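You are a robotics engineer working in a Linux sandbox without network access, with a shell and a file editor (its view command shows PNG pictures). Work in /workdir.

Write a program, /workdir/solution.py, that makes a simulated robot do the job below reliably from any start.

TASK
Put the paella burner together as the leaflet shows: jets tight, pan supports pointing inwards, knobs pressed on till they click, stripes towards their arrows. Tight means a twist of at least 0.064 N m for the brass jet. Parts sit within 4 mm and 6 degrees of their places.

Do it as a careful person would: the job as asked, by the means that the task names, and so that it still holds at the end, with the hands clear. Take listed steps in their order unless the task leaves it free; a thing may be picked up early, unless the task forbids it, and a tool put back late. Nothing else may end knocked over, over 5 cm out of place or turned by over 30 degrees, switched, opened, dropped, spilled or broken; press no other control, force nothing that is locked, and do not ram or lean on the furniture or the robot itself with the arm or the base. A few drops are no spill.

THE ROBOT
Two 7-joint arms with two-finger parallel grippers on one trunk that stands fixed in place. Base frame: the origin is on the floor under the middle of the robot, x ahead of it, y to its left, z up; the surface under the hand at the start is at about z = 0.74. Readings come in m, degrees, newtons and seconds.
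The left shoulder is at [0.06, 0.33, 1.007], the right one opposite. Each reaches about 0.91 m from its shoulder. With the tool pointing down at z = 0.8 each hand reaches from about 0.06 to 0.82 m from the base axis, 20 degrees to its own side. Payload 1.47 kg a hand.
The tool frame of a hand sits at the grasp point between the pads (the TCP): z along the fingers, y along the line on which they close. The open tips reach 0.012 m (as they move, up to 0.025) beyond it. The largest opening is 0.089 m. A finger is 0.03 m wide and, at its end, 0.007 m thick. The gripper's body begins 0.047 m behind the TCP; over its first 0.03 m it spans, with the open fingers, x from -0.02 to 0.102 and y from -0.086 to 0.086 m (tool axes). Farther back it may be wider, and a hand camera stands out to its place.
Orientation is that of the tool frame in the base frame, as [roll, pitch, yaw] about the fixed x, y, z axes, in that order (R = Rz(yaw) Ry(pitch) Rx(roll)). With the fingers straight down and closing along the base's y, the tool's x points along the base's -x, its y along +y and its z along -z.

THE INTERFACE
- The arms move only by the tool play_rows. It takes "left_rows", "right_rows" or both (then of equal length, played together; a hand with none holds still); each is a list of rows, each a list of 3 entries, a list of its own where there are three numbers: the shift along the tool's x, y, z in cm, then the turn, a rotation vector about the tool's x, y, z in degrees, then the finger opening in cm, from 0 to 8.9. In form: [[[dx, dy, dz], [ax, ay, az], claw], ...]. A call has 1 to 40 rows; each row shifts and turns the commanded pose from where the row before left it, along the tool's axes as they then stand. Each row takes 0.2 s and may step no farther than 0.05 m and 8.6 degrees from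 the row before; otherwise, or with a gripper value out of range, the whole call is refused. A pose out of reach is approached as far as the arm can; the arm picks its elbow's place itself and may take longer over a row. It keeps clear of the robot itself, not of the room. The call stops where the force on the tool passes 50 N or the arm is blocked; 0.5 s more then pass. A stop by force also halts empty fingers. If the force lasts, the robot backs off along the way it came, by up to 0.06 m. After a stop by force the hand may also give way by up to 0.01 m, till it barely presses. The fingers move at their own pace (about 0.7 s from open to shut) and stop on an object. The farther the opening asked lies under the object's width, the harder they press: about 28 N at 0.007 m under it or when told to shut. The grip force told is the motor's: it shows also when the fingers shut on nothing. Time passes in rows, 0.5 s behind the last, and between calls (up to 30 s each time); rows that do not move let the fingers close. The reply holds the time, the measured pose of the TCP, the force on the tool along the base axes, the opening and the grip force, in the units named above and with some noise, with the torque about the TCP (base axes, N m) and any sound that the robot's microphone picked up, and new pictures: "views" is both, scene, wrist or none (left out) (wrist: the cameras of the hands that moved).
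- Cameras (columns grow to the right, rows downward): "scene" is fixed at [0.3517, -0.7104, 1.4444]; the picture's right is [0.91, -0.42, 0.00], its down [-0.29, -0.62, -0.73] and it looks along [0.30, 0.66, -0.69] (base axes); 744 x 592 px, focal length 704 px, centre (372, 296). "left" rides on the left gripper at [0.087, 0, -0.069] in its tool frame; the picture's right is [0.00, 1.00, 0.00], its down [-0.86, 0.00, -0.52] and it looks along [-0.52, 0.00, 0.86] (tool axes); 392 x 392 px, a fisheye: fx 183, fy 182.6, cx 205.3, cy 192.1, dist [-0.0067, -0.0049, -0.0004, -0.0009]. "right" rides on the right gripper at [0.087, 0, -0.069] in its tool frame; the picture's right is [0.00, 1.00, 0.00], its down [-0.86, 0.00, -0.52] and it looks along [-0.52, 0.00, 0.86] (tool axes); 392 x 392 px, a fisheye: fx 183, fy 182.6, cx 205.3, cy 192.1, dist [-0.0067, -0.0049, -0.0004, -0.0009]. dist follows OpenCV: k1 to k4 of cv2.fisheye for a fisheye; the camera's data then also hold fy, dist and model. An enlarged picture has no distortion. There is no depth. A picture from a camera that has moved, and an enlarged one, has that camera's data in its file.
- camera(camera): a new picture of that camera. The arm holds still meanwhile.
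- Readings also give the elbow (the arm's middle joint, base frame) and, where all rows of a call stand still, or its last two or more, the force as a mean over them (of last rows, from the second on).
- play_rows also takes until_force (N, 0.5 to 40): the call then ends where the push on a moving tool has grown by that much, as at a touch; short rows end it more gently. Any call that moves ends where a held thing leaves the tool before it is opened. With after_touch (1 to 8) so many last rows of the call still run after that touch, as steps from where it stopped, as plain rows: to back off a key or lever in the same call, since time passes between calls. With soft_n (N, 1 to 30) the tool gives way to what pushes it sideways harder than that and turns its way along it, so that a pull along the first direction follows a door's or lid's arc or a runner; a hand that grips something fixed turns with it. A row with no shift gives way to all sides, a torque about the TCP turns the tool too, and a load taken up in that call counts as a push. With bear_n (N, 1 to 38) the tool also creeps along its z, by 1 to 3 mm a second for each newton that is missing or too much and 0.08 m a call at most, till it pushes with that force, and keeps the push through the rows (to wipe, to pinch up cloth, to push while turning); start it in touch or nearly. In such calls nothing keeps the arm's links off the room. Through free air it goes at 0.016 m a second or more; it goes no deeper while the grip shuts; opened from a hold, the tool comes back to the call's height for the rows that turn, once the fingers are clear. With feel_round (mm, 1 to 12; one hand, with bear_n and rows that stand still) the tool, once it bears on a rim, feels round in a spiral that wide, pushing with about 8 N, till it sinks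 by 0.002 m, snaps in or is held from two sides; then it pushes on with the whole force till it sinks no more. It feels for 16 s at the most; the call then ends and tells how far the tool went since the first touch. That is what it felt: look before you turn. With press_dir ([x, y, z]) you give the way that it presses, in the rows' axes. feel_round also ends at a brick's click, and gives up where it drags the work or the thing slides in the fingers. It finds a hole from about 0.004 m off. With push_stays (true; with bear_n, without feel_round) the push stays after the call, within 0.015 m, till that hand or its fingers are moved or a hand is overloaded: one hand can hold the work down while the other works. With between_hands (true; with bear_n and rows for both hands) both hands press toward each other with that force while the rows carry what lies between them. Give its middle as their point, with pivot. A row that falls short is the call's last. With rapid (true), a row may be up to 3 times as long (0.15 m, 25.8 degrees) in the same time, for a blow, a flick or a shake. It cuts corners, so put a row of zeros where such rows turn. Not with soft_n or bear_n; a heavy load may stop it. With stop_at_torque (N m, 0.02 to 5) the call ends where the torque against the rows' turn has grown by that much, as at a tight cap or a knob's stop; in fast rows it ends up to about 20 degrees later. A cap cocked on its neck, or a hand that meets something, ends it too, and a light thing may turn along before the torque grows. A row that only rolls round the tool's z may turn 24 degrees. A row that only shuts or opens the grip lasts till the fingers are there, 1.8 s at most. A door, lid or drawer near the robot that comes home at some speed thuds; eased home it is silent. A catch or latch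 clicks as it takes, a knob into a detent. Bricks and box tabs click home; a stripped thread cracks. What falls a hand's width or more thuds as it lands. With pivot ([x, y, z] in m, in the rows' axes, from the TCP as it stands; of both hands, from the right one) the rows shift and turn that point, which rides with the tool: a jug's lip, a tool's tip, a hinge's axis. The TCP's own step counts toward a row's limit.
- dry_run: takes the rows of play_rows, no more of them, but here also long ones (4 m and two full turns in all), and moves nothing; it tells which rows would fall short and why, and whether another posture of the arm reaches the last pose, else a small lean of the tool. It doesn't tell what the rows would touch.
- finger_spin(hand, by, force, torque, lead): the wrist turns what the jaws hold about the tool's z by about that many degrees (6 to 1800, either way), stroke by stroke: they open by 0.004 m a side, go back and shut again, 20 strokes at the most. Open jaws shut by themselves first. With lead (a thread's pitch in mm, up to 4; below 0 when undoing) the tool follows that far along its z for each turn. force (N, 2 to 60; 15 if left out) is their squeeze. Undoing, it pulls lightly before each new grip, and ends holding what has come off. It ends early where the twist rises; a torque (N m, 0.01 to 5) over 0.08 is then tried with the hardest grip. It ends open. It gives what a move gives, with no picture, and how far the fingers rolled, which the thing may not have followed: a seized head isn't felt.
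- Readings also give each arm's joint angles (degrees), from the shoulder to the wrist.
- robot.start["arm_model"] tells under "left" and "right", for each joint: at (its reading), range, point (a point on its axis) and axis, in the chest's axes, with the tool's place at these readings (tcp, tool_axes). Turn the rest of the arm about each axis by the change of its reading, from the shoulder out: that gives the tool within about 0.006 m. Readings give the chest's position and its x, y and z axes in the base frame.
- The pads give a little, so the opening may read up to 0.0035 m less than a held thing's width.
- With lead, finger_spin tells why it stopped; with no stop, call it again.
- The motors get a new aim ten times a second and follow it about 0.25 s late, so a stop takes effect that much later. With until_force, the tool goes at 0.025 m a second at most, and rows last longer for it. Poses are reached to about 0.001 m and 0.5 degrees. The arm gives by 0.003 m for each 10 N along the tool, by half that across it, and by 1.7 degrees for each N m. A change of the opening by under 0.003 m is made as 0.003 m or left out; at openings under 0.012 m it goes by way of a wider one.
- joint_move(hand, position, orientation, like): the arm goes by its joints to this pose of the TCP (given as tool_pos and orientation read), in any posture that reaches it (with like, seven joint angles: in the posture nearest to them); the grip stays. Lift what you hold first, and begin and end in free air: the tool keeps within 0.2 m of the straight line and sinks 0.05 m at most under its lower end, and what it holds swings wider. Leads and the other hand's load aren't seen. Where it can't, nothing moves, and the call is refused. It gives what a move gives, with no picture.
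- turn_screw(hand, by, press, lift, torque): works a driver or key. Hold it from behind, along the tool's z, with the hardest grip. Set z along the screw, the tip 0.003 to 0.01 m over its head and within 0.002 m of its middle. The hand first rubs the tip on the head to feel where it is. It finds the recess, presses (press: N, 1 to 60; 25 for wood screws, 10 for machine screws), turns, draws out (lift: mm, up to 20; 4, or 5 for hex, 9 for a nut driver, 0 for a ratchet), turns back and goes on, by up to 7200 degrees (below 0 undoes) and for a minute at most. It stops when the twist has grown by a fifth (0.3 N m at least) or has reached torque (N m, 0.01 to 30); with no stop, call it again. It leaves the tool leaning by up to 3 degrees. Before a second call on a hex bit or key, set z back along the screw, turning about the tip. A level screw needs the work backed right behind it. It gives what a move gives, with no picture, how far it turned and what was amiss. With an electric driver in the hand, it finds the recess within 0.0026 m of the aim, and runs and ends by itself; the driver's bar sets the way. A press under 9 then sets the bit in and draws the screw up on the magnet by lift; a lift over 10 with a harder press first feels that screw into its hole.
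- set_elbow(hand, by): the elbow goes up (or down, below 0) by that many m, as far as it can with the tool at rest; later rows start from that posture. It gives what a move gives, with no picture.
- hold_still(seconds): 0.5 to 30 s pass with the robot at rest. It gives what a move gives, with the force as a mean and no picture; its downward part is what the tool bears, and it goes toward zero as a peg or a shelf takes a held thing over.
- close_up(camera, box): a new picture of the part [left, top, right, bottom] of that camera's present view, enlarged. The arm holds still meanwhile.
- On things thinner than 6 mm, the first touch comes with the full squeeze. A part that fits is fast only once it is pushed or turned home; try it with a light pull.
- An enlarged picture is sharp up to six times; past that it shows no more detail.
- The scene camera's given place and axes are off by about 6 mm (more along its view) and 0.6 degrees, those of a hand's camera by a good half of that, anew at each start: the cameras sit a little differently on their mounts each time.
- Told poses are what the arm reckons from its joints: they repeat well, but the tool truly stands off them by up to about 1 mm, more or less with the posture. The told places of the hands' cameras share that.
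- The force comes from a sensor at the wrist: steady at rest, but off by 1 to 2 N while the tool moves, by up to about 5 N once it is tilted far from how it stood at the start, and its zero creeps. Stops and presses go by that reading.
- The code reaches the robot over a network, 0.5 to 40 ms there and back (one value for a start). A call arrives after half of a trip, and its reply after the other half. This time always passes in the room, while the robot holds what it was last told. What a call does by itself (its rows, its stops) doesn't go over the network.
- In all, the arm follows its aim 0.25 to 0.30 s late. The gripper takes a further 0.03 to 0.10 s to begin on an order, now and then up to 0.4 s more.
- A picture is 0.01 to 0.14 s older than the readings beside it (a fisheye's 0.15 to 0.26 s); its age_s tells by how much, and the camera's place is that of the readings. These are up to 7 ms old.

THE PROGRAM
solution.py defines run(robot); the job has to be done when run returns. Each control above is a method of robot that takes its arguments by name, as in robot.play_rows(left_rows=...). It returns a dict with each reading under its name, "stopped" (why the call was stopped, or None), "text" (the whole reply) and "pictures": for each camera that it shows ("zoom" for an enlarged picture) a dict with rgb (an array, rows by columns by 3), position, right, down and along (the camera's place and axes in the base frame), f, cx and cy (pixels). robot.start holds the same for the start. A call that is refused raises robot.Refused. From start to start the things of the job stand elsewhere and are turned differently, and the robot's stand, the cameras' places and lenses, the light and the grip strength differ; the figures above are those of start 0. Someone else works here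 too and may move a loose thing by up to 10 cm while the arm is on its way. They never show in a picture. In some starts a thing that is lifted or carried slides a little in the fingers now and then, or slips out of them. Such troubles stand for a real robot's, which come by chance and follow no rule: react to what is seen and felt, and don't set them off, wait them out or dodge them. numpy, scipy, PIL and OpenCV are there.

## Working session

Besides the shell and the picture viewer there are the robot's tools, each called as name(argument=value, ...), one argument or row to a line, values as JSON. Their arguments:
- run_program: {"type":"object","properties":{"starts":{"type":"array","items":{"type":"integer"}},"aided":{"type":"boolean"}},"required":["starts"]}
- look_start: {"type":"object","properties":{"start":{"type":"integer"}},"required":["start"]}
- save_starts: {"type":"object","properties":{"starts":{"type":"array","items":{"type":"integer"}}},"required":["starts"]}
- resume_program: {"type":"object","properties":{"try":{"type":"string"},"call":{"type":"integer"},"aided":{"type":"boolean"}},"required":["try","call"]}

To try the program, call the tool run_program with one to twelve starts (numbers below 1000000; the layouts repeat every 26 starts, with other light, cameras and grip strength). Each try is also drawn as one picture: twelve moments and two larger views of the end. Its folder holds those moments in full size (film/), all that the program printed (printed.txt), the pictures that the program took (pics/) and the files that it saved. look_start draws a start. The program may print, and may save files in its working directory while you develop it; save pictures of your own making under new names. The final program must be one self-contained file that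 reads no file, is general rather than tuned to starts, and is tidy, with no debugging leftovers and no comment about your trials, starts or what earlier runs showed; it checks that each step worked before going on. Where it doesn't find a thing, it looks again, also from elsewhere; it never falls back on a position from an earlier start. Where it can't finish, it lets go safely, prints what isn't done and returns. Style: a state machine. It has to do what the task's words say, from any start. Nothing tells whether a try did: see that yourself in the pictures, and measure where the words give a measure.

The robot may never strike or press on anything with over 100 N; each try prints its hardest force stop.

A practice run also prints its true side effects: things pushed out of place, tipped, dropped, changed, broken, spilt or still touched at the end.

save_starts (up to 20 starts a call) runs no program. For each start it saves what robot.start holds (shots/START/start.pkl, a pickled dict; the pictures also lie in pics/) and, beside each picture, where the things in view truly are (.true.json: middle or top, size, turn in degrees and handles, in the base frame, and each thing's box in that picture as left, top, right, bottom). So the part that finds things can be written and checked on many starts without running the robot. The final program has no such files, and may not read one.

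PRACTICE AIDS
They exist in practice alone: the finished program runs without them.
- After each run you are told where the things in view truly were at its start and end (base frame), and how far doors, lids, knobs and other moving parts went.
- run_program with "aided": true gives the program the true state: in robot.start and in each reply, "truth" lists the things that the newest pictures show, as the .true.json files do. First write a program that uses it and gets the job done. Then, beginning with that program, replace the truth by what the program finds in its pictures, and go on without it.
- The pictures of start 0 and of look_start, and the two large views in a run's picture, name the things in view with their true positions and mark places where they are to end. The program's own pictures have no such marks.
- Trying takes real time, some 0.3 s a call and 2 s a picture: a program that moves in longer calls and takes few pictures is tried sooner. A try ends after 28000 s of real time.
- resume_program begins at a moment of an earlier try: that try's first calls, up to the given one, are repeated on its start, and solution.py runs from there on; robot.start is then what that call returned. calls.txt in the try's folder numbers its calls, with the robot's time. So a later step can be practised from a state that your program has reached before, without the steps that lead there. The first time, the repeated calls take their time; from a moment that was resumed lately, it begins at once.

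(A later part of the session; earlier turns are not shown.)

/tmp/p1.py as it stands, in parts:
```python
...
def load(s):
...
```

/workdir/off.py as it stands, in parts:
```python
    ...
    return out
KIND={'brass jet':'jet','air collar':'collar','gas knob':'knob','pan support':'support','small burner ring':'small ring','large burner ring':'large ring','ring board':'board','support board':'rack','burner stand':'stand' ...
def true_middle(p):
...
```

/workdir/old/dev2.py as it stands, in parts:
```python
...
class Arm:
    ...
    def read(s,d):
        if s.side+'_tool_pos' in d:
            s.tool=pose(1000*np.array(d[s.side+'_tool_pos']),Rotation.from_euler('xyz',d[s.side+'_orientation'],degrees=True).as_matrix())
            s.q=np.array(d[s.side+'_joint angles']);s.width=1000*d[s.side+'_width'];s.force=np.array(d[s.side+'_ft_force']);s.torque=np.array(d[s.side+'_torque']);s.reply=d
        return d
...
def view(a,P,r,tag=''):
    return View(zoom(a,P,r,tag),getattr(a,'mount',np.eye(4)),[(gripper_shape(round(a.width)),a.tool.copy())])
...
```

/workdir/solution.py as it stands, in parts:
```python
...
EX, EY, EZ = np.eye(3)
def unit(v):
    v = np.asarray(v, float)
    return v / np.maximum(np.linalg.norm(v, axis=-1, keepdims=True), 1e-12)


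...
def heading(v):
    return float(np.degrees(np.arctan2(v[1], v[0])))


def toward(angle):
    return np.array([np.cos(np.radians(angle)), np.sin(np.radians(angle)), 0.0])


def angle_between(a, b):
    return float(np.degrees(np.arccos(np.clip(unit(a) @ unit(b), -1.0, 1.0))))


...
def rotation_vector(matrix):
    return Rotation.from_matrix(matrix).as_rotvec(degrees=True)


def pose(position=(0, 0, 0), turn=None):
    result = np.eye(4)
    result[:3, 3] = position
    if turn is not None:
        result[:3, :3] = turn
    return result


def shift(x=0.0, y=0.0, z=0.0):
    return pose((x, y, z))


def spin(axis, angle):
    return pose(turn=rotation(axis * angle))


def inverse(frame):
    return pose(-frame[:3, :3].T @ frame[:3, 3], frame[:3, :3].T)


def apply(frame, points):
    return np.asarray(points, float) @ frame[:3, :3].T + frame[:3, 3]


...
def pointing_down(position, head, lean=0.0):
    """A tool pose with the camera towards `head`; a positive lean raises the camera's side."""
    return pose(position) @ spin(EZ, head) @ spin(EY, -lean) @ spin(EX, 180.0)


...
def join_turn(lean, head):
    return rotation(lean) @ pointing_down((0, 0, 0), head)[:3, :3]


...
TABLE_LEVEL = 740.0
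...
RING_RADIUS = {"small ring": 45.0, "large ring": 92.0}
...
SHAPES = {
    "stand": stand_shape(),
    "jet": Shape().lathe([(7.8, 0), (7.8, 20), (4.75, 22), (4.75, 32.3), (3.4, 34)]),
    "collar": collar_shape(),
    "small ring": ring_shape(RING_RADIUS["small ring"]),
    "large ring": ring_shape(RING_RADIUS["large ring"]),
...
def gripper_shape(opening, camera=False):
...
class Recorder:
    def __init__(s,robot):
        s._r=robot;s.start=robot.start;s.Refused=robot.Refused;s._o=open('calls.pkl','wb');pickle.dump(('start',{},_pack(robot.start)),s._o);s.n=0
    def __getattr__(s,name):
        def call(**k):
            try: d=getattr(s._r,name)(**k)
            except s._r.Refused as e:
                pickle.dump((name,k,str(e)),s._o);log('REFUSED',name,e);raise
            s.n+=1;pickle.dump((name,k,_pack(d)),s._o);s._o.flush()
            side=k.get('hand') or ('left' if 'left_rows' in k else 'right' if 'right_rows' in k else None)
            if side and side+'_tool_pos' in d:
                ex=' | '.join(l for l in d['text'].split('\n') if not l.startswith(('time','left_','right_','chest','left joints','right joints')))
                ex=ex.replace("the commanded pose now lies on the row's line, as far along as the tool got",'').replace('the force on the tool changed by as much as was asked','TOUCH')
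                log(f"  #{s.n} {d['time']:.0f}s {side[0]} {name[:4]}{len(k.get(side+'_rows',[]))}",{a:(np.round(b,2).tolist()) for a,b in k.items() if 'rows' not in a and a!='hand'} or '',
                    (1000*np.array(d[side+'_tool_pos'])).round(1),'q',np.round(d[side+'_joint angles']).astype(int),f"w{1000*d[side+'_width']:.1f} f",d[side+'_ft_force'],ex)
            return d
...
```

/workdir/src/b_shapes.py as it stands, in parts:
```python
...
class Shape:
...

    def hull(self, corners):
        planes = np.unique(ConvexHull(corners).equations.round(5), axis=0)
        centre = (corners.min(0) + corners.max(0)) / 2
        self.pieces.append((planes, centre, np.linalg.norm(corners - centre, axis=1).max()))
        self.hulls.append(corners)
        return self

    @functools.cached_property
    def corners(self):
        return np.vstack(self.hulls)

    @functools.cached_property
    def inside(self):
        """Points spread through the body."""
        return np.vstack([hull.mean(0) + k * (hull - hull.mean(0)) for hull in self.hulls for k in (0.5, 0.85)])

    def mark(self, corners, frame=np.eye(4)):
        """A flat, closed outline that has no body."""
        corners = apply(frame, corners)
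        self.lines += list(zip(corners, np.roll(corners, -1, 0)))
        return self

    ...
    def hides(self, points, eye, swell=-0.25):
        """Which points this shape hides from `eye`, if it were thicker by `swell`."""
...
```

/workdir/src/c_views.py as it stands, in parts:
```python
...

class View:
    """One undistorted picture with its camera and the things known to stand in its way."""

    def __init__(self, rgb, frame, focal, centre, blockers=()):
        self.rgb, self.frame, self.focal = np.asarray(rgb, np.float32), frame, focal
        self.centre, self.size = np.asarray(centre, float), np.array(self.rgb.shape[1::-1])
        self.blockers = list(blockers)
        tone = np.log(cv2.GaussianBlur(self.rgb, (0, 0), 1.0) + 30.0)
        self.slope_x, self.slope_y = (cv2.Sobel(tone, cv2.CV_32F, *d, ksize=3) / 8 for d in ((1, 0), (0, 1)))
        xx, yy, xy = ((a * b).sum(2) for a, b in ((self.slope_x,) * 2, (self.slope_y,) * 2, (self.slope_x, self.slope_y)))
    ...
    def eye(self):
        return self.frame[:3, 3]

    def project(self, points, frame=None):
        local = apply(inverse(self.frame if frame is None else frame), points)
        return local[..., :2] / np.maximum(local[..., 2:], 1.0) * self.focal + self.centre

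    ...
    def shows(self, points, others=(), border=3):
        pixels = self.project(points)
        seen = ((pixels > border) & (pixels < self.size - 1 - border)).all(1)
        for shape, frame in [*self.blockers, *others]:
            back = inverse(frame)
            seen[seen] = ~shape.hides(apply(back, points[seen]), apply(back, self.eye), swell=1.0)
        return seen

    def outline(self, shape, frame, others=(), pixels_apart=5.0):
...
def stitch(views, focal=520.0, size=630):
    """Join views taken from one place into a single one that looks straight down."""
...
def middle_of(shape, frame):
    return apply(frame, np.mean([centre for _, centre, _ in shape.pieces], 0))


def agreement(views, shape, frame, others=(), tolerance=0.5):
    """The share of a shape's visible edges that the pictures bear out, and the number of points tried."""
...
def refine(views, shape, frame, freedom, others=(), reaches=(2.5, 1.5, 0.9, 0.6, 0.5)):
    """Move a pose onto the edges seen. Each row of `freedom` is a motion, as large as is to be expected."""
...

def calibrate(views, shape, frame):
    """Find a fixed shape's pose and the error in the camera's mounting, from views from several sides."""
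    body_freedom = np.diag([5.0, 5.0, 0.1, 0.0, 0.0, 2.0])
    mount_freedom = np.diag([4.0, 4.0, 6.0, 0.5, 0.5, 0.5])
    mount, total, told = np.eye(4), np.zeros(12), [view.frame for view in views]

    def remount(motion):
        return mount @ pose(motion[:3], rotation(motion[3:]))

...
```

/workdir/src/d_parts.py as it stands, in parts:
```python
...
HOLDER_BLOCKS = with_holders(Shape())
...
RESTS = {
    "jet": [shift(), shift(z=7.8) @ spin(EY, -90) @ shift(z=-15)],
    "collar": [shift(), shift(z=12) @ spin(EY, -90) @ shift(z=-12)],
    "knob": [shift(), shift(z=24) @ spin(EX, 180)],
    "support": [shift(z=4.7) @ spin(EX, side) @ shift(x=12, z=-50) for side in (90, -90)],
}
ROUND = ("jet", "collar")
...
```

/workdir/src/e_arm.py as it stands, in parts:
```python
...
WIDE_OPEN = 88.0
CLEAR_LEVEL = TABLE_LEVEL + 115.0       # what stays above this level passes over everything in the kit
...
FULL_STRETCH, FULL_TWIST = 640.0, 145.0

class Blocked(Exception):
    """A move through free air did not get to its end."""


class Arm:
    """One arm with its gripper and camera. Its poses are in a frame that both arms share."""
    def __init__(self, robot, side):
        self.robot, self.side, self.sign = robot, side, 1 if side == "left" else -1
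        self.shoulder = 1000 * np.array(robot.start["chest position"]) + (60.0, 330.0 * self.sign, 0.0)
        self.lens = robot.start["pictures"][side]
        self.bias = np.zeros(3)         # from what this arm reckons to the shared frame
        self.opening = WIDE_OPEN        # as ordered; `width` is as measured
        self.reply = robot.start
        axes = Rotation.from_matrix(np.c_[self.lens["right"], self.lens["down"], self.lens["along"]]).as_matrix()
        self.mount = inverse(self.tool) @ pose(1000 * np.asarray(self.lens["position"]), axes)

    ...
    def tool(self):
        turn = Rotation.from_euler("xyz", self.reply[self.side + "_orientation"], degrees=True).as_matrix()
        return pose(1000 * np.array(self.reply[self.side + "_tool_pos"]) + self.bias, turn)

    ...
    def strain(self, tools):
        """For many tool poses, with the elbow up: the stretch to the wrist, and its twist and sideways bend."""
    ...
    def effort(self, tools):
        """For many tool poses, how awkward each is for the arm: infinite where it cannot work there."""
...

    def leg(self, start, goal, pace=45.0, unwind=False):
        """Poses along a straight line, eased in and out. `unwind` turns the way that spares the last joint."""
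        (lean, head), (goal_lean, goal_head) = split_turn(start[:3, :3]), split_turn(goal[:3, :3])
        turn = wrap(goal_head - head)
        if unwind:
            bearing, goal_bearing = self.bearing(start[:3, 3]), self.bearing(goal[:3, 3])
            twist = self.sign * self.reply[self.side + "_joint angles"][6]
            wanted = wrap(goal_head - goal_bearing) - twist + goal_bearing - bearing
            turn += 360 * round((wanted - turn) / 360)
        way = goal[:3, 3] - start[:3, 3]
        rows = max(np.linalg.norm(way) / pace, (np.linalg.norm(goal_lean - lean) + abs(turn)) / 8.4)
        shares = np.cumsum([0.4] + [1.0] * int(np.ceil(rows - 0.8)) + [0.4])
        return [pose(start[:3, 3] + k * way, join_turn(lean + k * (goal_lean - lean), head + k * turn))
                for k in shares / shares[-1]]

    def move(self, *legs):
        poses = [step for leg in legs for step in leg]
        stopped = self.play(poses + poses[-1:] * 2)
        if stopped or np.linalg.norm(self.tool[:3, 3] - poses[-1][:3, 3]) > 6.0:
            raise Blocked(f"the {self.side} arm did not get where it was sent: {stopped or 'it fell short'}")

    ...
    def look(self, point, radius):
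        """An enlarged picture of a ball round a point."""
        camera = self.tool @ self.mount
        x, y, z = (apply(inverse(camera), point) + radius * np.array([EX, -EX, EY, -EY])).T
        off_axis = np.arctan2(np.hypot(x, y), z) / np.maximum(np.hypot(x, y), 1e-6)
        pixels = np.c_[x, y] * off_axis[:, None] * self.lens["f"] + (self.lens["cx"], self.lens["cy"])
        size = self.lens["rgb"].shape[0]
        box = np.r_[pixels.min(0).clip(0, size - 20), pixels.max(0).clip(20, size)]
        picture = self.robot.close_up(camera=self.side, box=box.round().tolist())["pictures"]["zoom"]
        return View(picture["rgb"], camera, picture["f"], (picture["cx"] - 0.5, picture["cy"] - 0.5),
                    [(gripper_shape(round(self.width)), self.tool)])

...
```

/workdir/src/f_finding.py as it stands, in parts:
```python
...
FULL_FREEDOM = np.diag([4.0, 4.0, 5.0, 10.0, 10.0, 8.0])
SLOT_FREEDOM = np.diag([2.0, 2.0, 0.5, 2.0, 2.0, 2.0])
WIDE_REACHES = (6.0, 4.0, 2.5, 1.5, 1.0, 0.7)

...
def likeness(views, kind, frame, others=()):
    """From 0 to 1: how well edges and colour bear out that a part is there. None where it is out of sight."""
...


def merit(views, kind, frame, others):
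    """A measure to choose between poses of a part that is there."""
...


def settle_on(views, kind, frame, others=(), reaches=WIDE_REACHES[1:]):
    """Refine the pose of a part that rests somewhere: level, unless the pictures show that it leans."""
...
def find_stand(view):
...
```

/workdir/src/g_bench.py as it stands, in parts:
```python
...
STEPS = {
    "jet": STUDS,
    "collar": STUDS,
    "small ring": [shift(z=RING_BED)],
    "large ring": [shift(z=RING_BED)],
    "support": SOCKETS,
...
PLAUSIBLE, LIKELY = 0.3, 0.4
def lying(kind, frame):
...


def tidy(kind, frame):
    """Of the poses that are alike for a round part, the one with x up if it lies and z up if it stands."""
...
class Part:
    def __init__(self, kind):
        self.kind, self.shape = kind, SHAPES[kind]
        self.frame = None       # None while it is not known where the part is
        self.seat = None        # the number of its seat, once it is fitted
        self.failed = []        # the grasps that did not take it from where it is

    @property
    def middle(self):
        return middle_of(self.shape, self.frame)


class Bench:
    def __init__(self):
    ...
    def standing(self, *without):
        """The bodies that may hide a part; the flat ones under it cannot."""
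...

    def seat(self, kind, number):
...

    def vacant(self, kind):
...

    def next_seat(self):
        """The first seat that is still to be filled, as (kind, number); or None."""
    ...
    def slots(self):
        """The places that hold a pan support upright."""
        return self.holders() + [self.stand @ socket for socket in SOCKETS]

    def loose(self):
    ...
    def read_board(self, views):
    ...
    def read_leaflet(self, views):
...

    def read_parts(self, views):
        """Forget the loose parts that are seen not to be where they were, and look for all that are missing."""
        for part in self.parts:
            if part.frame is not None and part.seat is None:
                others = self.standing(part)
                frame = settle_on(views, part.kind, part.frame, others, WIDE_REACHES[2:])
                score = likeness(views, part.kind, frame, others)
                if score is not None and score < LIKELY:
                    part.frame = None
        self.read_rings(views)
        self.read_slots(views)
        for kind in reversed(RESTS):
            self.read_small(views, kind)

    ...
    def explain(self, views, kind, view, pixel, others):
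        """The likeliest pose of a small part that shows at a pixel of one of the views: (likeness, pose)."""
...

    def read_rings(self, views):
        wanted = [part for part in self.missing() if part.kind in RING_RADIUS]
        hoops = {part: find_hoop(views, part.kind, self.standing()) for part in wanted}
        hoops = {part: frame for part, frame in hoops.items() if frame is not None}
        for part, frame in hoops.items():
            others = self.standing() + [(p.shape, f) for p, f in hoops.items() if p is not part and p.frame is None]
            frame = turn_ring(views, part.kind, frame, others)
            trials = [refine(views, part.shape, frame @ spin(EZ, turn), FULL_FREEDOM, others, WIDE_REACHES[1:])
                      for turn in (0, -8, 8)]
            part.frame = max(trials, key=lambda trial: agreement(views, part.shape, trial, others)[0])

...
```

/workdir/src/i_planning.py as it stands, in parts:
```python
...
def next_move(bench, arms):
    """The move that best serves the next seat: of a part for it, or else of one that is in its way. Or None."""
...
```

```bash
cd /workdir && python - <<'E'
p='/workdir/src/e_arm.py';s=open(p).read()
s=s.replace('''class Blocked(Exception):
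    """A move through free air did not get to its end."""
''','''class Setback(Exception):
    """A step did not work out."""


def above(tool, height):
    """A tool pose drawn back upwards, as straight as the pads allow."""
    return pose(height * unit(EZ - tool[2, 1] * tool[:3, 1])) @ tool
''')
s=s.replace('''        self.reply = robot.start
''','''        self.load = []                  # what it holds, as a shape and its pose in the tool frame
        self.reply = robot.start
''')
s=s.replace('''    # Reach
''','''    @property
    def push(self):
        return self.reply[self.side + "_ft_force"][2]

    # Reach
''')
a=s.index("    # Moves");b=s.index("    def leg(")
s=s[:a]+'''    def within_reach(self, tool):
        """A pose drawn in towards the shoulder as far as it is out of reach."""
        for _ in range(3):
            excess = self.strain(tool[None])[0][0] - FULL_STRETCH
            tool = pose(-max(excess, 0.0) * toward(self.bearing(tool[:3, 3]))) @ tool
        return tool

    # Moves

    def play(self, poses, **options):
        """Run through poses, one a row, until the robot stops the call."""
        steps = [inverse(a) @ b for a, b in zip([self.tool, *poses], poses)]
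        rows = [[(step[:3, 3] / 10).tolist(), rotation_vector(step[:3, :3]).tolist(), self.opening / 10]
                for step in steps]
        for first in range(0, len(rows), 40):
            self.reply = self.robot.play_rows(**{self.side + "_rows": rows[first:first + 40]}, **options)
            if self.reply["stopped"]:
                break
        if self.load and self.width < 4.0:
            raise Setback(f"the part slipped out of the {self.side} hand")
        return self.reply["stopped"]

'''+s[b:]
a=s.index("    def move(");
s=s[:a]+'''    def move(self, poses):
        stopped = self.play(poses + poses[-1:] * 2)
        if stopped or np.linalg.norm(self.tool[:3, 3] - poses[-1][:3, 3]) > 6.0:
            raise Setback(f"the {self.side} arm did not get where it was sent: {stopped or 'it fell short'}")

    def travel(self, goal):
        """Go through the free air above the kit to a pose or, if that is lower, to right over it."""
        bodies = [(gripper_shape(round(self.width), True), np.eye(4)), *self.load]
        corners = np.vstack([apply(frame, shape.corners) for shape, frame in bodies])

        def raised(tool):
            return self.within_reach(shift(z=max(0.0, CLEAR_LEVEL - apply(tool, corners)[:, 2].min())) @ tool)

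        start, goal = raised(self.tool), raised(goal)
        rising = self.leg(self.tool, start, 25.0) if start[2, 3] > self.tool[2, 3] + 2.0 else []
        self.move(rising + [raised(tool) for tool in self.leg(start, goal, 40.0, unwind=True)])

    def feel_to(self, goal, force=3.0, pace=5.0):
        """Go straight to a pose, slowly. True if a touch stopped the tool on the way."""
        return bool(self.play(self.leg(self.tool, goal, pace) + [goal], until_force=force))

    def lower(self, goal, beyond=0.0):
        """Feel the way down to a pose and so far beyond; returns the height over it at which the tool stands."""
        for height, pace in ((60.0, 5.0), (12.0, 5.0), (-beyond, 1.5)):
            if self.tool[2, 3] > goal[2, 3] + height and self.feel_to(above(goal, height), pace=pace):
                break
        return self.tool[2, 3] - goal[2, 3]

    def bear(self, force, **options):
        """Press straight down, and ease off again. Returns what was heard."""
        rest, down = self.push, -self.tool[2, :3]
        self.play([self.tool] * 8, bear_n=force, press_dir=down.tolist(), **options)
        heard = self.reply.get("heard")
        for _ in range(5):
            if self.push - rest > 3.0:
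                self.play([shift(z=0.3 * (self.push - rest)) @ self.tool] * 2)
        return heard

    def grip(self, opening):
        self.opening = float(opening)
        self.play([self.tool])

    def let_go(self, opening):
        self.load = []
        self.grip(opening)

    def park(self):
        """Wait high at the arm's own side, in a plain posture with the elbow up."""
        goal = pointing_down(self.shoulder + (330.0, 70.0 * self.sign, 0.0), 0.0)
        if np.linalg.norm(self.tool[:3, 3] - goal[:3, 3]) > 10.0:
            self.travel(goal)
        if abs(self.reply[self.side + "_joint angles"][2]) > 25.0:
            with contextlib.suppress(self.robot.Refused):
                self.reply = self.robot.joint_move(
                    hand=self.side, position=((goal[:3, 3] - self.bias) / 1000).tolist(),
                    orientation=[180.0, 0.0, 0.0], like=[-12.0, -27.0, 0.0, 136.0, 0.0, 71.0, -12.0])

    # Pictures

    def settle(self):
        self.reply = self.robot.hold_still(seconds=0.5)

    def look(self, point, radius, past_load=True):
        """An enlarged picture of a ball round a point."""
        camera = self.tool @ self.mount
        x, y, z = (apply(inverse(camera), point) + radius * np.array([EX, -EX, EY, -EY])).T
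        off_axis = np.arctan2(np.hypot(x, y), z) / np.maximum(np.hypot(x, y), 1e-6)
        pixels = np.c_[x, y] * off_axis[:, None] * self.lens["f"] + (self.lens["cx"], self.lens["cy"])
        size = self.lens["rgb"].shape[0]
        box = np.r_[pixels.min(0).clip(0, size - 20), pixels.max(0).clip(20, size)]
        picture = self.robot.close_up(camera=self.side, box=box.round().tolist())["pictures"]["zoom"]
        blockers = [(gripper_shape(round(self.width)), np.eye(4)), *self.load * past_load]
        return View(picture["rgb"], camera, picture["f"], (picture["cx"] - 0.5, picture["cy"] - 0.5),
                    [(shape, self.tool @ frame) for shape, frame in blockers])

    def overview(self, x, y):
        """A picture from high above a place, or as near to it as the arm gets, looking straight down."""
        tool = pointing_down((0, 0, 0), 0.0, 12.0)
        self.opening = self.opening if self.load else WIDE_OPEN
        self.travel(pose((x, y, TABLE_LEVEL + 350.0) - apply(tool, self.mount[:3, 3])) @ tool)
        self.settle()
        x, y = apply(self.tool, self.mount[:3, 3])[:2]
        return stitch([self.look((x + dx, y + dy, TABLE_LEVEL), 125.0) for dx in (-105, 105) for dy in (-105, 105)])

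    def viewpoint(self, point, side_angle, distance):
        """A pose in reach that looks at a point, with the camera turned so far from the arm's line; or None."""
        bearing = self.bearing(point)
        for lean in (0.0, 12.0, 24.0, 36.0):
            turn = join_turn(toward(bearing - 90.0) * lean, bearing + side_angle)
            tool = pose(point - turn @ (self.mount[:3, 3] + distance * unit((-0.4, 0.0, 0.9))), turn)
            if np.isfinite(self.effort(tool[None])[0]):
                return tool
        return None

    def look_from(self, tool, point, radius):
        self.travel(tool)
        self.settle()
        return self.look(point, radius)

    def study(self, shape, frame, others):
        """Two close pictures of a thing, from sides on which it shows well."""
        points = apply(frame, shape.inside[::7])
        middle, radius = (points.min(0) + points.max(0)) / 2, np.ptp(points, axis=0).max() / 2 + 26.0
        sights = []
        for side_angle in range(-120, 121, 20):
            tool = self.viewpoint(middle, side_angle, 165.0 + radius)
            if tool is not None:
                hidden = hidden_by(others, points, apply(tool, self.mount[:3, 3])).mean()
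                sights.append((side_angle, tool, hidden + 0.1 * self.effort(tool[None])[0]))
        if len(sights) < 2:
            raise Setback(f"the {self.side} arm cannot get a close look")
        pair = min(itertools.combinations(sights, 2), key=lambda p: p[0][2] + p[1][2] - min(p[1][0] - p[0][0], 100) / 200)
        pair = sorted(pair, key=lambda sight: -(sight[1][:3, 0] @ self.tool[:3, 0]))
        return [self.look_from(tool, middle, radius) for _, tool, _ in pair]
'''
open(p,'w').write(s)

p='/workdir/src/c_views.py';s=open(p).read()
s=s.replace('''        for shape, frame in [*self.blockers, *others]:
            back = inverse(frame)
            seen[seen] = ~shape.hides(apply(back, points[seen]), apply(back, self.eye), swell=1.0)
        return seen
''','''        seen[seen] = ~hidden_by([*self.blockers, *others], points[seen], self.eye)
        return seen
''')
s=s.replace('''class View:
''','''def hidden_by(bodies, points, eye):
    hidden = np.zeros(len(points), bool)
    for shape, frame in bodies:
        back = inverse(frame)
        hidden[~hidden] = shape.hides(apply(back, points[~hidden]), apply(back, eye), swell=1.0)
    return hidden


class View:
''')
open(p,'w').write(s)
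p='/workdir/src/g_bench.py';s=open(p).read()
s=s.replace('''        self.failed = []''','''        self.studied_by = None  # the arm that has had a close look at it there
        self.failed = []''')
s=s.replace('''    @property
    def middle(self):''','''    def put(self, frame):
        self.frame, self.seat, self.studied_by, self.failed = frame, None, None, []

    @property
    def middle(self):''')
s=s.replace('''                    part.frame = None
''','''                    part.put(None)
''')
s=s.replace('''    def read_rings(''','''    def read_closely(self, views, part):
        """The pose of a part from close pictures of where it is thought to be, or None if it is not there."""
        kind, others = part.kind, self.standing(part)
        frames = [settle_on(views, kind, part.frame, others, WIDE_REACHES)]
        if kind in RING_RADIUS:
            frames.append(refine(views, part.shape, frames[0], FULL_FREEDOM, others))
        elif kind == "knob":
            frames += [settle_on(views, kind, frames[0] @ spin(EZ, 180.0), others)]
        if kind in ROUND or kind in RESTS and (likeness(views, kind, frames[0], others) or 0.0) < 0.6:
            frames += [self.explain(views, kind, view, view.project(part.middle), others)[1] for view in views]
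        frame = max(frames, key=lambda frame: merit(views, kind, frame, others))
        return tidy(kind, frame) if (likeness(views, kind, frame, others) or 0.0) > LIKELY else None

    def read_rings(''')
open(p,'w').write(s)
E
cat > src/j_assembly.py <<'E'


# ----------------------------------------------------------------------------------------------
# The state machine.
# ----------------------------------------------------------------------------------------------

ENGAGED = 5.5           # a part that comes down this near to its seat is in it
JET_LEAD = 1.0
JET_TORQUES = (0.10, 0.12)
KNOB_FORCES = (14.0, 22.0, 30.0, 38.0)
MOST_MOVES, MOST_SETBACKS = 70, 25


class Assembly:
    """Each state is a method that does one step, checks it and returns the state to go on with."""

    def __init__(self, robot):
        self.robot, self.bench = robot, Bench()
        self.arms = [Arm(robot, "left"), Arm(robot, "right")]
        self.move = None        # the move under way
        self.part = None        # the part to look at
        self.lost_at = None     # where a missing part was last
        self.moves = self.setbacks = self.searches = self.tries = 0

    def run(self):
        state = self.locate_stand
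        while state:
            try:
                state = state()
            except (Setback, self.robot.Refused) as trouble:
                print(f"Setback: {trouble}.")
                self.setbacks += 1
                state = self.recover if self.setbacks <= MOST_SETBACKS else self.finish if state != self.finish else None

    def use(self, arm):
        """An arm, with the other one out of its way."""
        self.arms[arm is self.arms[0]].park()
        return arm

    def arm_for(self, place):
        return self.use(min(self.arms, key=lambda arm: np.linalg.norm((arm.shoulder - place)[:2])))

    def overview(self, x, y):
        return self.arm_for(np.array([x, y, TABLE_LEVEL])).overview(x, y)

    # Getting to know the bench

    def locate_stand(self):
        for x, y in ((600, 50), (700, 200), (700, -150), (520, 300), (520, -300)):
            self.bench.stand = find_stand(self.overview(x, y))
            if self.bench.stand is not None:
                return self.calibrate
        print("The burner stand is nowhere to be seen.")
        return self.finish

    def calibrate(self):
        """Learn from the stand how each camera sits on its hand, and how the arms' reckonings differ."""
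        for arm in self.arms:
            views = []
            for side_angle, x, distance in ((-115, -105, 190), (-40, -70, 220), (20, -110, 160), (115, -105, 190)):
                point = apply(self.bench.stand, (x, 0, 25))
                tool = arm.viewpoint(point, side_angle, distance)
                views += [] if tool is None else [self.use(arm).look_from(tool, point, 85.0)]
            stand, correction = calibrate(views, SHAPES["stand"], self.bench.stand)
            if agreement(views, SHAPES["stand"], stand)[0] < 0.45:
                self.bench.stand = None
                raise Setback("the close pictures do not match the stand")
            arm.mount = arm.mount @ correction
            if arm is self.arms[0]:
                self.bench.stand = stand
            else:
                arm.bias += (self.bench.stand - stand)[:3, 3]
        return self.survey

    def survey(self):
        (x, y, _), views = self.bench.stand[:3, 3], []
        for side in (-1, 1):
            views += [self.overview(x + ahead, y + 325 * side) for ahead in (-80, 50)]
            self.bench.read_board(views[-2:])
        self.bench.read_leaflet(views)
        self.bench.read_parts(views)
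        return self.choose

    def search(self):
        """Look for missing parts: where one was last, then all over the bench, from other places each time."""
        (x, y, _), self.searches = self.bench.stand[:3, 3], self.searches + 1
        offset = 45.0 * toward(137.0 * self.searches)
        places = [(x + ahead, y + aside, 0) for aside in (-330, 0, 330) for ahead in (-130, 30)]
        if self.lost_at is not None:
            places, self.lost_at = [self.lost_at, self.lost_at - 2 * offset], None
        self.bench.read_parts([self.overview(*(place + offset)[:2]) for place in places])
        return self.choose

    def choose(self):
        if self.bench.next_seat() is None:
            return self.final_check
        kind = self.bench.next_seat()[0]
        parts = [part for part in self.bench.loose() if part.kind == kind]
        self.move = next_move(self.bench, self.arms) if parts and self.lost_at is None else None
        unstudied = [part for part in parts if part.studied_by is None]
        if self.moves >= MOST_MOVES:
            return self.finish
        if self.lost_at is None and unstudied and (self.move is None or self.move.part.kind != kind):
            self.part, self.move = unstudied[0], None
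            return self.study
        if self.move is None:
            return self.search if self.searches < 5 else self.finish
        self.part = self.move.part
        return self.pick if self.part.studied_by is self.move.arm else self.study

    def study(self):
        part = self.part
        arm = self.use(self.move.arm) if self.move else self.arm_for(part.middle)
        self.moves += 0.2
        frame = self.bench.read_closely(arm.study(part.shape, part.frame, self.bench.standing(part)), part)
        if frame is None:
            self.bench.mistaken.append(part.middle)
            self.lose(part, part.middle)
        else:
            part.frame, part.studied_by = frame, arm
        return self.choose

    def lose(self, part, place):
        part.put(None)
        self.lost_at = place

    # Moving a part

    def pick(self):
        arm, part, grasp = self.use(self.move.arm), self.move.part, self.move.grasp
        goal = self.move.source @ grasp.frame
        self.moves, self.tries, part.studied_by = self.moves + 1, 0, None
        part.failed.append(grasp)
        arm.opening = grasp.opening
        arm.travel(above(goal, 60.0))
        if arm.lower(goal) > 3.0:
            raise Setback(f"the hand met something on its way down to the {part.kind}")
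        arm.grip(0.0)
        if not -3.5 < arm.width - grasp.width < grasp.play - 3.0:
            raise Setback(f"the fingers did not close on the {part.kind}")
        arm.load = [(part.shape, inverse(grasp.frame))]
        if arm.feel_to(above(arm.tool, 35.0), force=9.0):
            raise Setback(f"the {part.kind} does not come free")
        self.searches = 0
        return self.carry

    def carry(self):
        """Bring the part over its target, and see how it sits in the fingers and where the stand is."""
        arm, part, target = self.move.arm, self.move.part, self.move.target
        arm.travel(target @ inverse(arm.load[0][1]))
        if np.linalg.norm((target - self.bench.stand)[:2, 3]) > 170.0:
            arm.settle()
        else:
            arm.feel_to(self.hover())
            arm.settle()
            self.move = self.move._replace(target=self.measure_stand() @ inverse(self.bench.stand) @ target)
        self.measure_hold()
        return self.fit if self.move.fits else self.set_down

    def hover(self):
        return above(self.move.target @ inverse(self.move.arm.load[0][1]), 62.0)

    def measure_stand(self):
        """The stand's pose as the arm sees it from where it hovers."""
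        arm, stand, shape = self.move.arm, self.bench.stand, SHAPES["stand"]
        point, others = apply(self.move.target, self.move.grasp.frame[:3, 3] * (1, 1, 0)), self.bench.standing()[1:]
        others = [body for body in others if body[1] is not self.move.part.frame]
        views = [arm.look(point + 15.0 * EZ, 70.0)]
        seen = refine(views, shape, stand, STAND_FREEDOM, others)
        if agreement(views, shape, seen, others)[0] < 0.4:
            raise Setback("the stand is not where it was")
        return seen

    def measure_hold(self):
        arm, part = self.move.arm, self.move.part
        frame = arm.tool @ arm.load[0][1]
        views = [arm.look(middle_of(part.shape, frame), min(part.shape.reach + 12.0, 80.0), past_load=False)]
        (x, y, z), zero = arm.tool[:3, :3].T, np.zeros(3)
        frame = refine(views, part.shape, frame, [[*x, *zero], [*0.3 * y, *zero], [*3 * z, *zero], [*zero, *2 * y]])
        arm.load = [(part.shape, inverse(arm.tool) @ frame)]

    def set_down(self):
        arm, part = self.move.arm, self.move.part
        if arm.lower(self.move.target @ inverse(arm.load[0][1]), beyond=3.0) > ENGAGED:
            raise Setback(f"something is in the way where the {part.kind} was to be set down")
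        self.release()
        return self.choose

    def release(self):
        arm, part = self.move.arm, self.move.part
        part.put(tidy(part.kind, arm.tool @ arm.load[0][1]))
        arm.let_go(self.move.grasp.opening)

    def fit(self):
        arm, part = self.move.arm, self.move.part
        goal = self.move.target @ inverse(arm.load[0][1])
        if ENGAGED < arm.lower(goal, beyond=3.0) < 38.0:
            arm.bear(6.0, feel_round=4.0)
            arm.lower(shift(z=goal[2, 3] - arm.tool[2, 3]) @ arm.tool, beyond=3.0)
        if arm.tool[2, 3] - goal[2, 3] > ENGAGED:
            self.tries += 1
            if self.tries < 3:
                return self.carry
            raise Setback(f"the {part.kind} does not go into its seat")
        if part.kind == "knob":
            return self.press
        self.release()
        return self.tighten if part.kind == "jet" else self.inspect

    def press(self):
        if not any(self.move.arm.bear(force) for force in KNOB_FORCES):
            raise Setback("the knob did not click")
        self.release()
        return self.inspect

    def tighten(self):
        arm = self.move.arm
        arm.move([pose((*self.move.target[:2, 3], arm.tool[2, 3]), arm.tool[:3, :3])])
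        for torque in JET_TORQUES:
            for _ in range(4):
                arm.reply = self.robot.finger_spin(hand=arm.side, by=1800, lead=JET_LEAD, torque=torque)
                if "twist" in (arm.reply["stopped"] or ""):
                    break
            else:
                raise Setback("the jet does not get tight")
        return self.inspect

    def inspect(self):
        arm, part, (_, number) = self.move.arm, self.move.part, self.bench.next_seat()
        part.put(self.bench.seat(part.kind, number))
        part.seat = number
        views = arm.study(part.shape, part.frame, self.bench.standing(part))
        return self.choose

    # Ending

    def recover(self):
        """Put back what is held, open the hands, and go on from what is to be seen."""
        for arm in self.arms:
            if arm.load and arm.width < 4.0:
                arm.load = []
                self.lose(self.move.part, arm.tool[:3, 3])
            elif arm.load:
                goal = self.move.source @ inverse(arm.load[0][1])
                if np.linalg.norm((goal - arm.tool)[:2, 3]) > 8.0:
                    arm.travel(goal)
                arm.lower(goal, beyond=3.0)
                failed = self.move.part.failed
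                self.release()
                self.move.part.failed = failed
            elif arm.opening == 0.0:
                arm.let_go(self.move.grasp.opening)
            arm.travel(arm.tool)
        return self.locate_stand if self.bench.stand is None else self.choose

    def final_check(self):
        return self.finish

    def finish(self):
        for arm in self.arms:
            arm.park()
        undone = [f"{len(self.bench.vacant(kind))} x {kind}" for kind in STEPS if self.bench.vacant(kind)]
        print("Not fitted: " + ", ".join(undone) + "." if undone else "The burner is put together.")
        return None


def run(robot):
    Assembly(robot).run()
E
python - <<'E'
p='/workdir/src/b_shapes.py';s=open(p).read()
s=s.replace('''    @functools.cached_property
    def inside(self):''','''    @functools.cached_property
    def reach(self):
        """Half the body's greatest extent."""
        return np.ptp(self.corners, axis=0).max() / 2

    @functools.cached_property
    def inside(self):''');open(p,'w').write(s)
p='/workdir/src/f_finding.py';s=open(p).read()
s=s.replace("WIDE_REACHES = (","STAND_FREEDOM = np.diag([2.0, 2.0, 0.1, 0.01, 0.01, 0.1])\nWIDE_REACHES = (",1);open(p,'w').write(s)
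E
cat > src/z_rec.py <<'E'

import pickle,builtins,time as _time,traceback
np.set_printoptions(precision=1,suppress=True,linewidth=250)
_f=open('log.txt','w');_v=open('views.pkl','wb')
def log(*a): builtins.print(*[str(x).replace('  ',' ').replace('  ',' ').replace('[ ','[').replace(' ]',']') for x in a],file=_f,flush=True)
def print(*a): log('PRINT',*a);builtins.print(*a)
def _pack(d):
    d=dict(d)
    if d.get('pictures'): d['pictures']={k:{**p,'rgb':cv2.imencode('.png',np.asarray(p['rgb']))[1]} for k,p in d['pictures'].items()}
    return d
class Recorder:
    def __init__(s,robot):
        s._r=robot;s.start=robot.start;s.Refused=robot.Refused;s._o=open('calls.pkl','wb');pickle.dump(('start',{},_pack(robot.start)),s._o);s.n=0;s.truth=[];s.t=0
    def __getattr__(s,name):
        def call(**k):
            try: d=getattr(s._r,name)(**k)
            except s._r.Refused as e:
                pickle.dump((name,k,str(e)),s._o);log('REFUSED',name,e);raise
            s.n+=1;pickle.dump((name,k,_pack(d)),s._o);s._o.flush();s.t=d.get('time',s.t)
            if name=='close_up': s.truth=d.get('truth') or []
            side=k.get('hand') or ('left' if 'left_rows' in k else 'right' if 'right_rows' in k else None)
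            if side and side+'_tool_pos' in d:
                ex=' | '.join(l for l in d['text'].split('\n') if not l.startswith(('time','left_','right_','chest','left joints','right joints')))
                ex=ex.replace("the commanded pose now lies on the row's line, as far along as the tool got",'').replace('the force on the tool changed by as much as was asked','TOUCH')
                log(f"  #{s.n} {d['time']:.0f}s {side[0]} {name[:4]}{len(k.get(side+'_rows',[]))}",' '.join(f'{a[:5]}={b}' for a,b in k.items() if 'rows' not in a and a not in('hand','press_dir','like','position','orientation')),
                    (1000*np.array(d[side+'_tool_pos'])).round(1),'q',np.round(d[side+'_joint angles']).astype(int),f"w{1000*d[side+'_width']:.1f} f",np.array(d[side+'_ft_force']),ex)
            return d
        return call
_KIND={'brass jet':'jet','air collar':'collar','gas knob':'knob','pan support':'support','small burner ring':'small ring','large burner ring':'large ring'}
def _mid(kind,f): return apply(f,{'jet':[0,0,17],'collar':[0,0,12],'knob':[0,0,12],'support':[-24,0,38]}.get(kind,[0,0,9]))
def _err(kind,f):
    if f is None: return 'None'
    o=f"{_mid(kind,f)} t{angle_between(f[:3,2],EZ):.0f} h{heading(f[:3,2] if lying(kind,f) else f[:3,0]):.0f}"
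    T=[t for t in _R.truth if _KIND.get(t['name'])==kind]
    if T:
        t=min(T,key=lambda t:np.linalg.norm(np.array(t['centre'])*1000-_mid(kind,f)))
        o+=f" TRUTH d{np.array(t['centre'])*1000-_mid(kind,f)} t{t.get('tilt')} y{t.get('yaw')}"
    return o
def _hook(cls,name,after):
    f=getattr(cls,name)
    def g(self,*a,**k):
        r=f(self,*a,**k);after(self,r,*a,**k);return r
    setattr(cls,name,g)
def _bodies(B): return [(next((k for k,v in SHAPES.items() if v is s),'holders' if s is HOLDER_BLOCKS else s.corners if len(s.hulls)==1 else 'gripper'),f) for s,f in B]
def _dump(tag,views,**k):
    b=_A.bench
    pickle.dump(dict(tag=tag,n=_R.n,views=[dict(rgb=cv2.imencode('.png',v.rgb.round().astype(np.uint8))[1],frame=v.frame,focal=v.focal,centre=v.centre,blockers=_bodies(v.blockers),width=getattr(v,'_w',89)) for v in views],truth=_R.truth,
        stand=b.stand,boards=b.boards,leaflet=b.leaflet and b.leaflet.corners,parts=[(p.kind,p.frame,p.seat) for p in b.parts],**k),_v);_v.flush()
_seen=[]
def _saw(arm,v,*a,**k): v._w=arm.width;_seen.append(v);del _seen[:-8]
_hook(Arm,'look',_saw)
def _rc(b,f,views,part):
    log(' STUDY',part.kind,_err(part.kind,f),'moved',f is not None and (_mid(part.kind,f)-_mid(part.kind,part.frame)),'like',f is not None and round(likeness(views,part.kind,f,b.standing(part)),2));_dump('study',views,part=b.parts.index(part),result=f)
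_hook(Bench,'read_closely',_rc)
def _rp(b,r,views): log(' PARTS',' '.join(p.kind[:2]+(str(p.middle.round().astype(int)) if p.frame is not None else '?') for p in b.parts if p.seat is None));_dump('parts',views)
_hook(Bench,'read_parts',_rp)
def _ms(A,f):
    log(' STAND',apply(inverse(A.bench.stand)@f,apply(inverse(A.bench.stand),A.move.target[:3,3]))-apply(inverse(A.bench.stand),A.move.target[:3,3]),'agree',np.round(agreement(_seen[-1:],SHAPES['stand'],f,A.bench.standing(A.move.part)[1:]),2).tolist());_dump('stand',_seen[-1:],result=f)
_hook(Assembly,'measure_stand',_ms)
def _mh(A,r):
    m=A.move;h=m.arm.load[0][1];p=inverse(m.grasp.frame);c=middle_of(m.part.shape,np.eye(4))
    log(' HOLD d',apply(h,c)-apply(p,c),'r',rotation_vector(h[:3,:3]@p[:3,:3].T),'agree',np.round(agreement(_seen[-1:],m.part.shape,m.arm.tool@h),2).tolist(),'nominal:',_err(m.part.kind,m.arm.tool@p));_dump('hold',_seen[-1:],kind=m.part.kind,tool=m.arm.tool,prior=p,result=h)
_hook(Assembly,'measure_hold',_mh)
def _state(name):
    f=getattr(Assembly,name)
    def g(A):
        m=A.move
        if name=='pick': log(f"== {_R.t:.0f}s PICK {m.part.kind} {m.arm.side} g{[g is m.grasp for g in GRASPS[m.part.kind]].index(True)} cost {m.cost:.1f} fits {m.fits} -> {_err(m.part.kind,m.target).split(' TRUTH')[0]}")
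        elif name not in('choose','study','carry'): log(f'= {name}')
        r=f(A)
        if name in('fit','set_down','press'): log(' LEVEL',(m.arm.tool@inverse(m.grasp.frame)-A.move.target)[:3,3])
        if name=='inspect': log(' SEATED',m.part.kind,_err(m.part.kind,m.part.frame or None) if m.part.frame is None else _err(m.part.kind,m.part.frame));_dump('inspect',_seen[-2:],part=A.bench.parts.index(m.part))
        if name=='calibrate': log(' CAL',A.bench.stand[:3,3],round(heading(A.bench.stand[:3,0]),1),A.arms[1].bias)
        return r
    setattr(Assembly,name,g)
for _n in 'locate_stand calibrate survey search pick set_down fit press tighten inspect recover final_check finish'.split(): _state(_n)
def run(robot):
    global _R,_A
    _R=Recorder(robot);_A=Assembly(_R);t0=_time.time()
    try: _A.run()
    except Exception: log(traceback.format_exc());builtins.print(traceback.format_exc()[-300:])
    log(f'END {_R.t:.0f}s sim, {_time.time()-t0:.0f}s real, cpu {_time.process_time():.0f}, calls {_R.n}')
E
cat > build.sh <<'E'
#!/bin/bash
cd /workdir; if [ "$1" = final ]; then cat src/[a-y]_*.py > solution.py; else cat src/[a-z]_*.py > solution.py; fi; python -m py_compile solution.py && python -m pyflakes solution.py 2>/dev/null | head
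E
chmod +x build.sh; ./build.sh
```

```text
(no output)
```

```bash
cd /workdir && python - <<'E'
p='/workdir/src/e_arm.py';s=open(p).read()
a=s.index("    def travel(");b=s.index("    def feel_to")
s=s[:a]+'''    def raised(self, tool):
        """A pose lifted as far as it takes for the hand and its load to pass over everything."""
        bodies = [(gripper_shape(round(self.width), True), np.eye(4)), *self.load]
        lowest = min(apply(tool @ frame, shape.corners)[:, 2].min() for shape, frame in bodies)
        return self.within_reach(shift(z=max(0.0, CLEAR_LEVEL - lowest)) @ tool)

    def rise(self):
        if self.raised(self.tool)[2, 3] > self.tool[2, 3] + 8.0:
            self.move(self.leg(self.tool, self.raised(self.tool), 25.0))

    def travel(self, goal, opening=None):
        """Go through the free air above the kit to a pose or, if that is lower, to right over it."""
        self.rise()
        self.opening = opening or self.opening
        self.move([self.raised(tool) for tool in self.leg(self.tool, self.raised(goal), 40.0, unwind=True)])

'''+s[b:]
s=s.replace('''        self.opening = self.opening if self.load else WIDE_OPEN
        self.travel(pose((x, y, TABLE_LEVEL + 350.0) - apply(tool, self.mount[:3, 3])) @ tool)''','''        self.travel(pose((x, y, TABLE_LEVEL + 350.0) - apply(tool, self.mount[:3, 3])) @ tool, WIDE_OPEN)''')
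open(p,'w').write(s)
p='/workdir/src/j_assembly.py';s=open(p).read()
s=s.replace('''        arm.opening = grasp.opening
        arm.travel(above(goal, 60.0))''','''        arm.travel(above(goal, 60.0), grasp.opening)''')
s=s.replace("            arm.travel(arm.tool)\n","            arm.rise()\n")
s=s.replace('''    def locate_stand(self):
''','''    def locate_stand(self):
        for arm in reversed(self.arms):
            arm.park()
''')
s=s.replace('''        point, others = apply(self.move.target, self.move.grasp.frame[:3, 3] * (1, 1, 0)), self.bench.standing()[1:]
        others = [body for body in others if body[1] is not self.move.part.frame]
''','''        point = apply(self.move.target, self.move.grasp.frame[:3, 3] * (1, 1, 0))
        others = self.bench.standing(self.move.part)[1:]
''')
open(p,'w').write(s)
E
./build.sh
```

```text
(no output)
```

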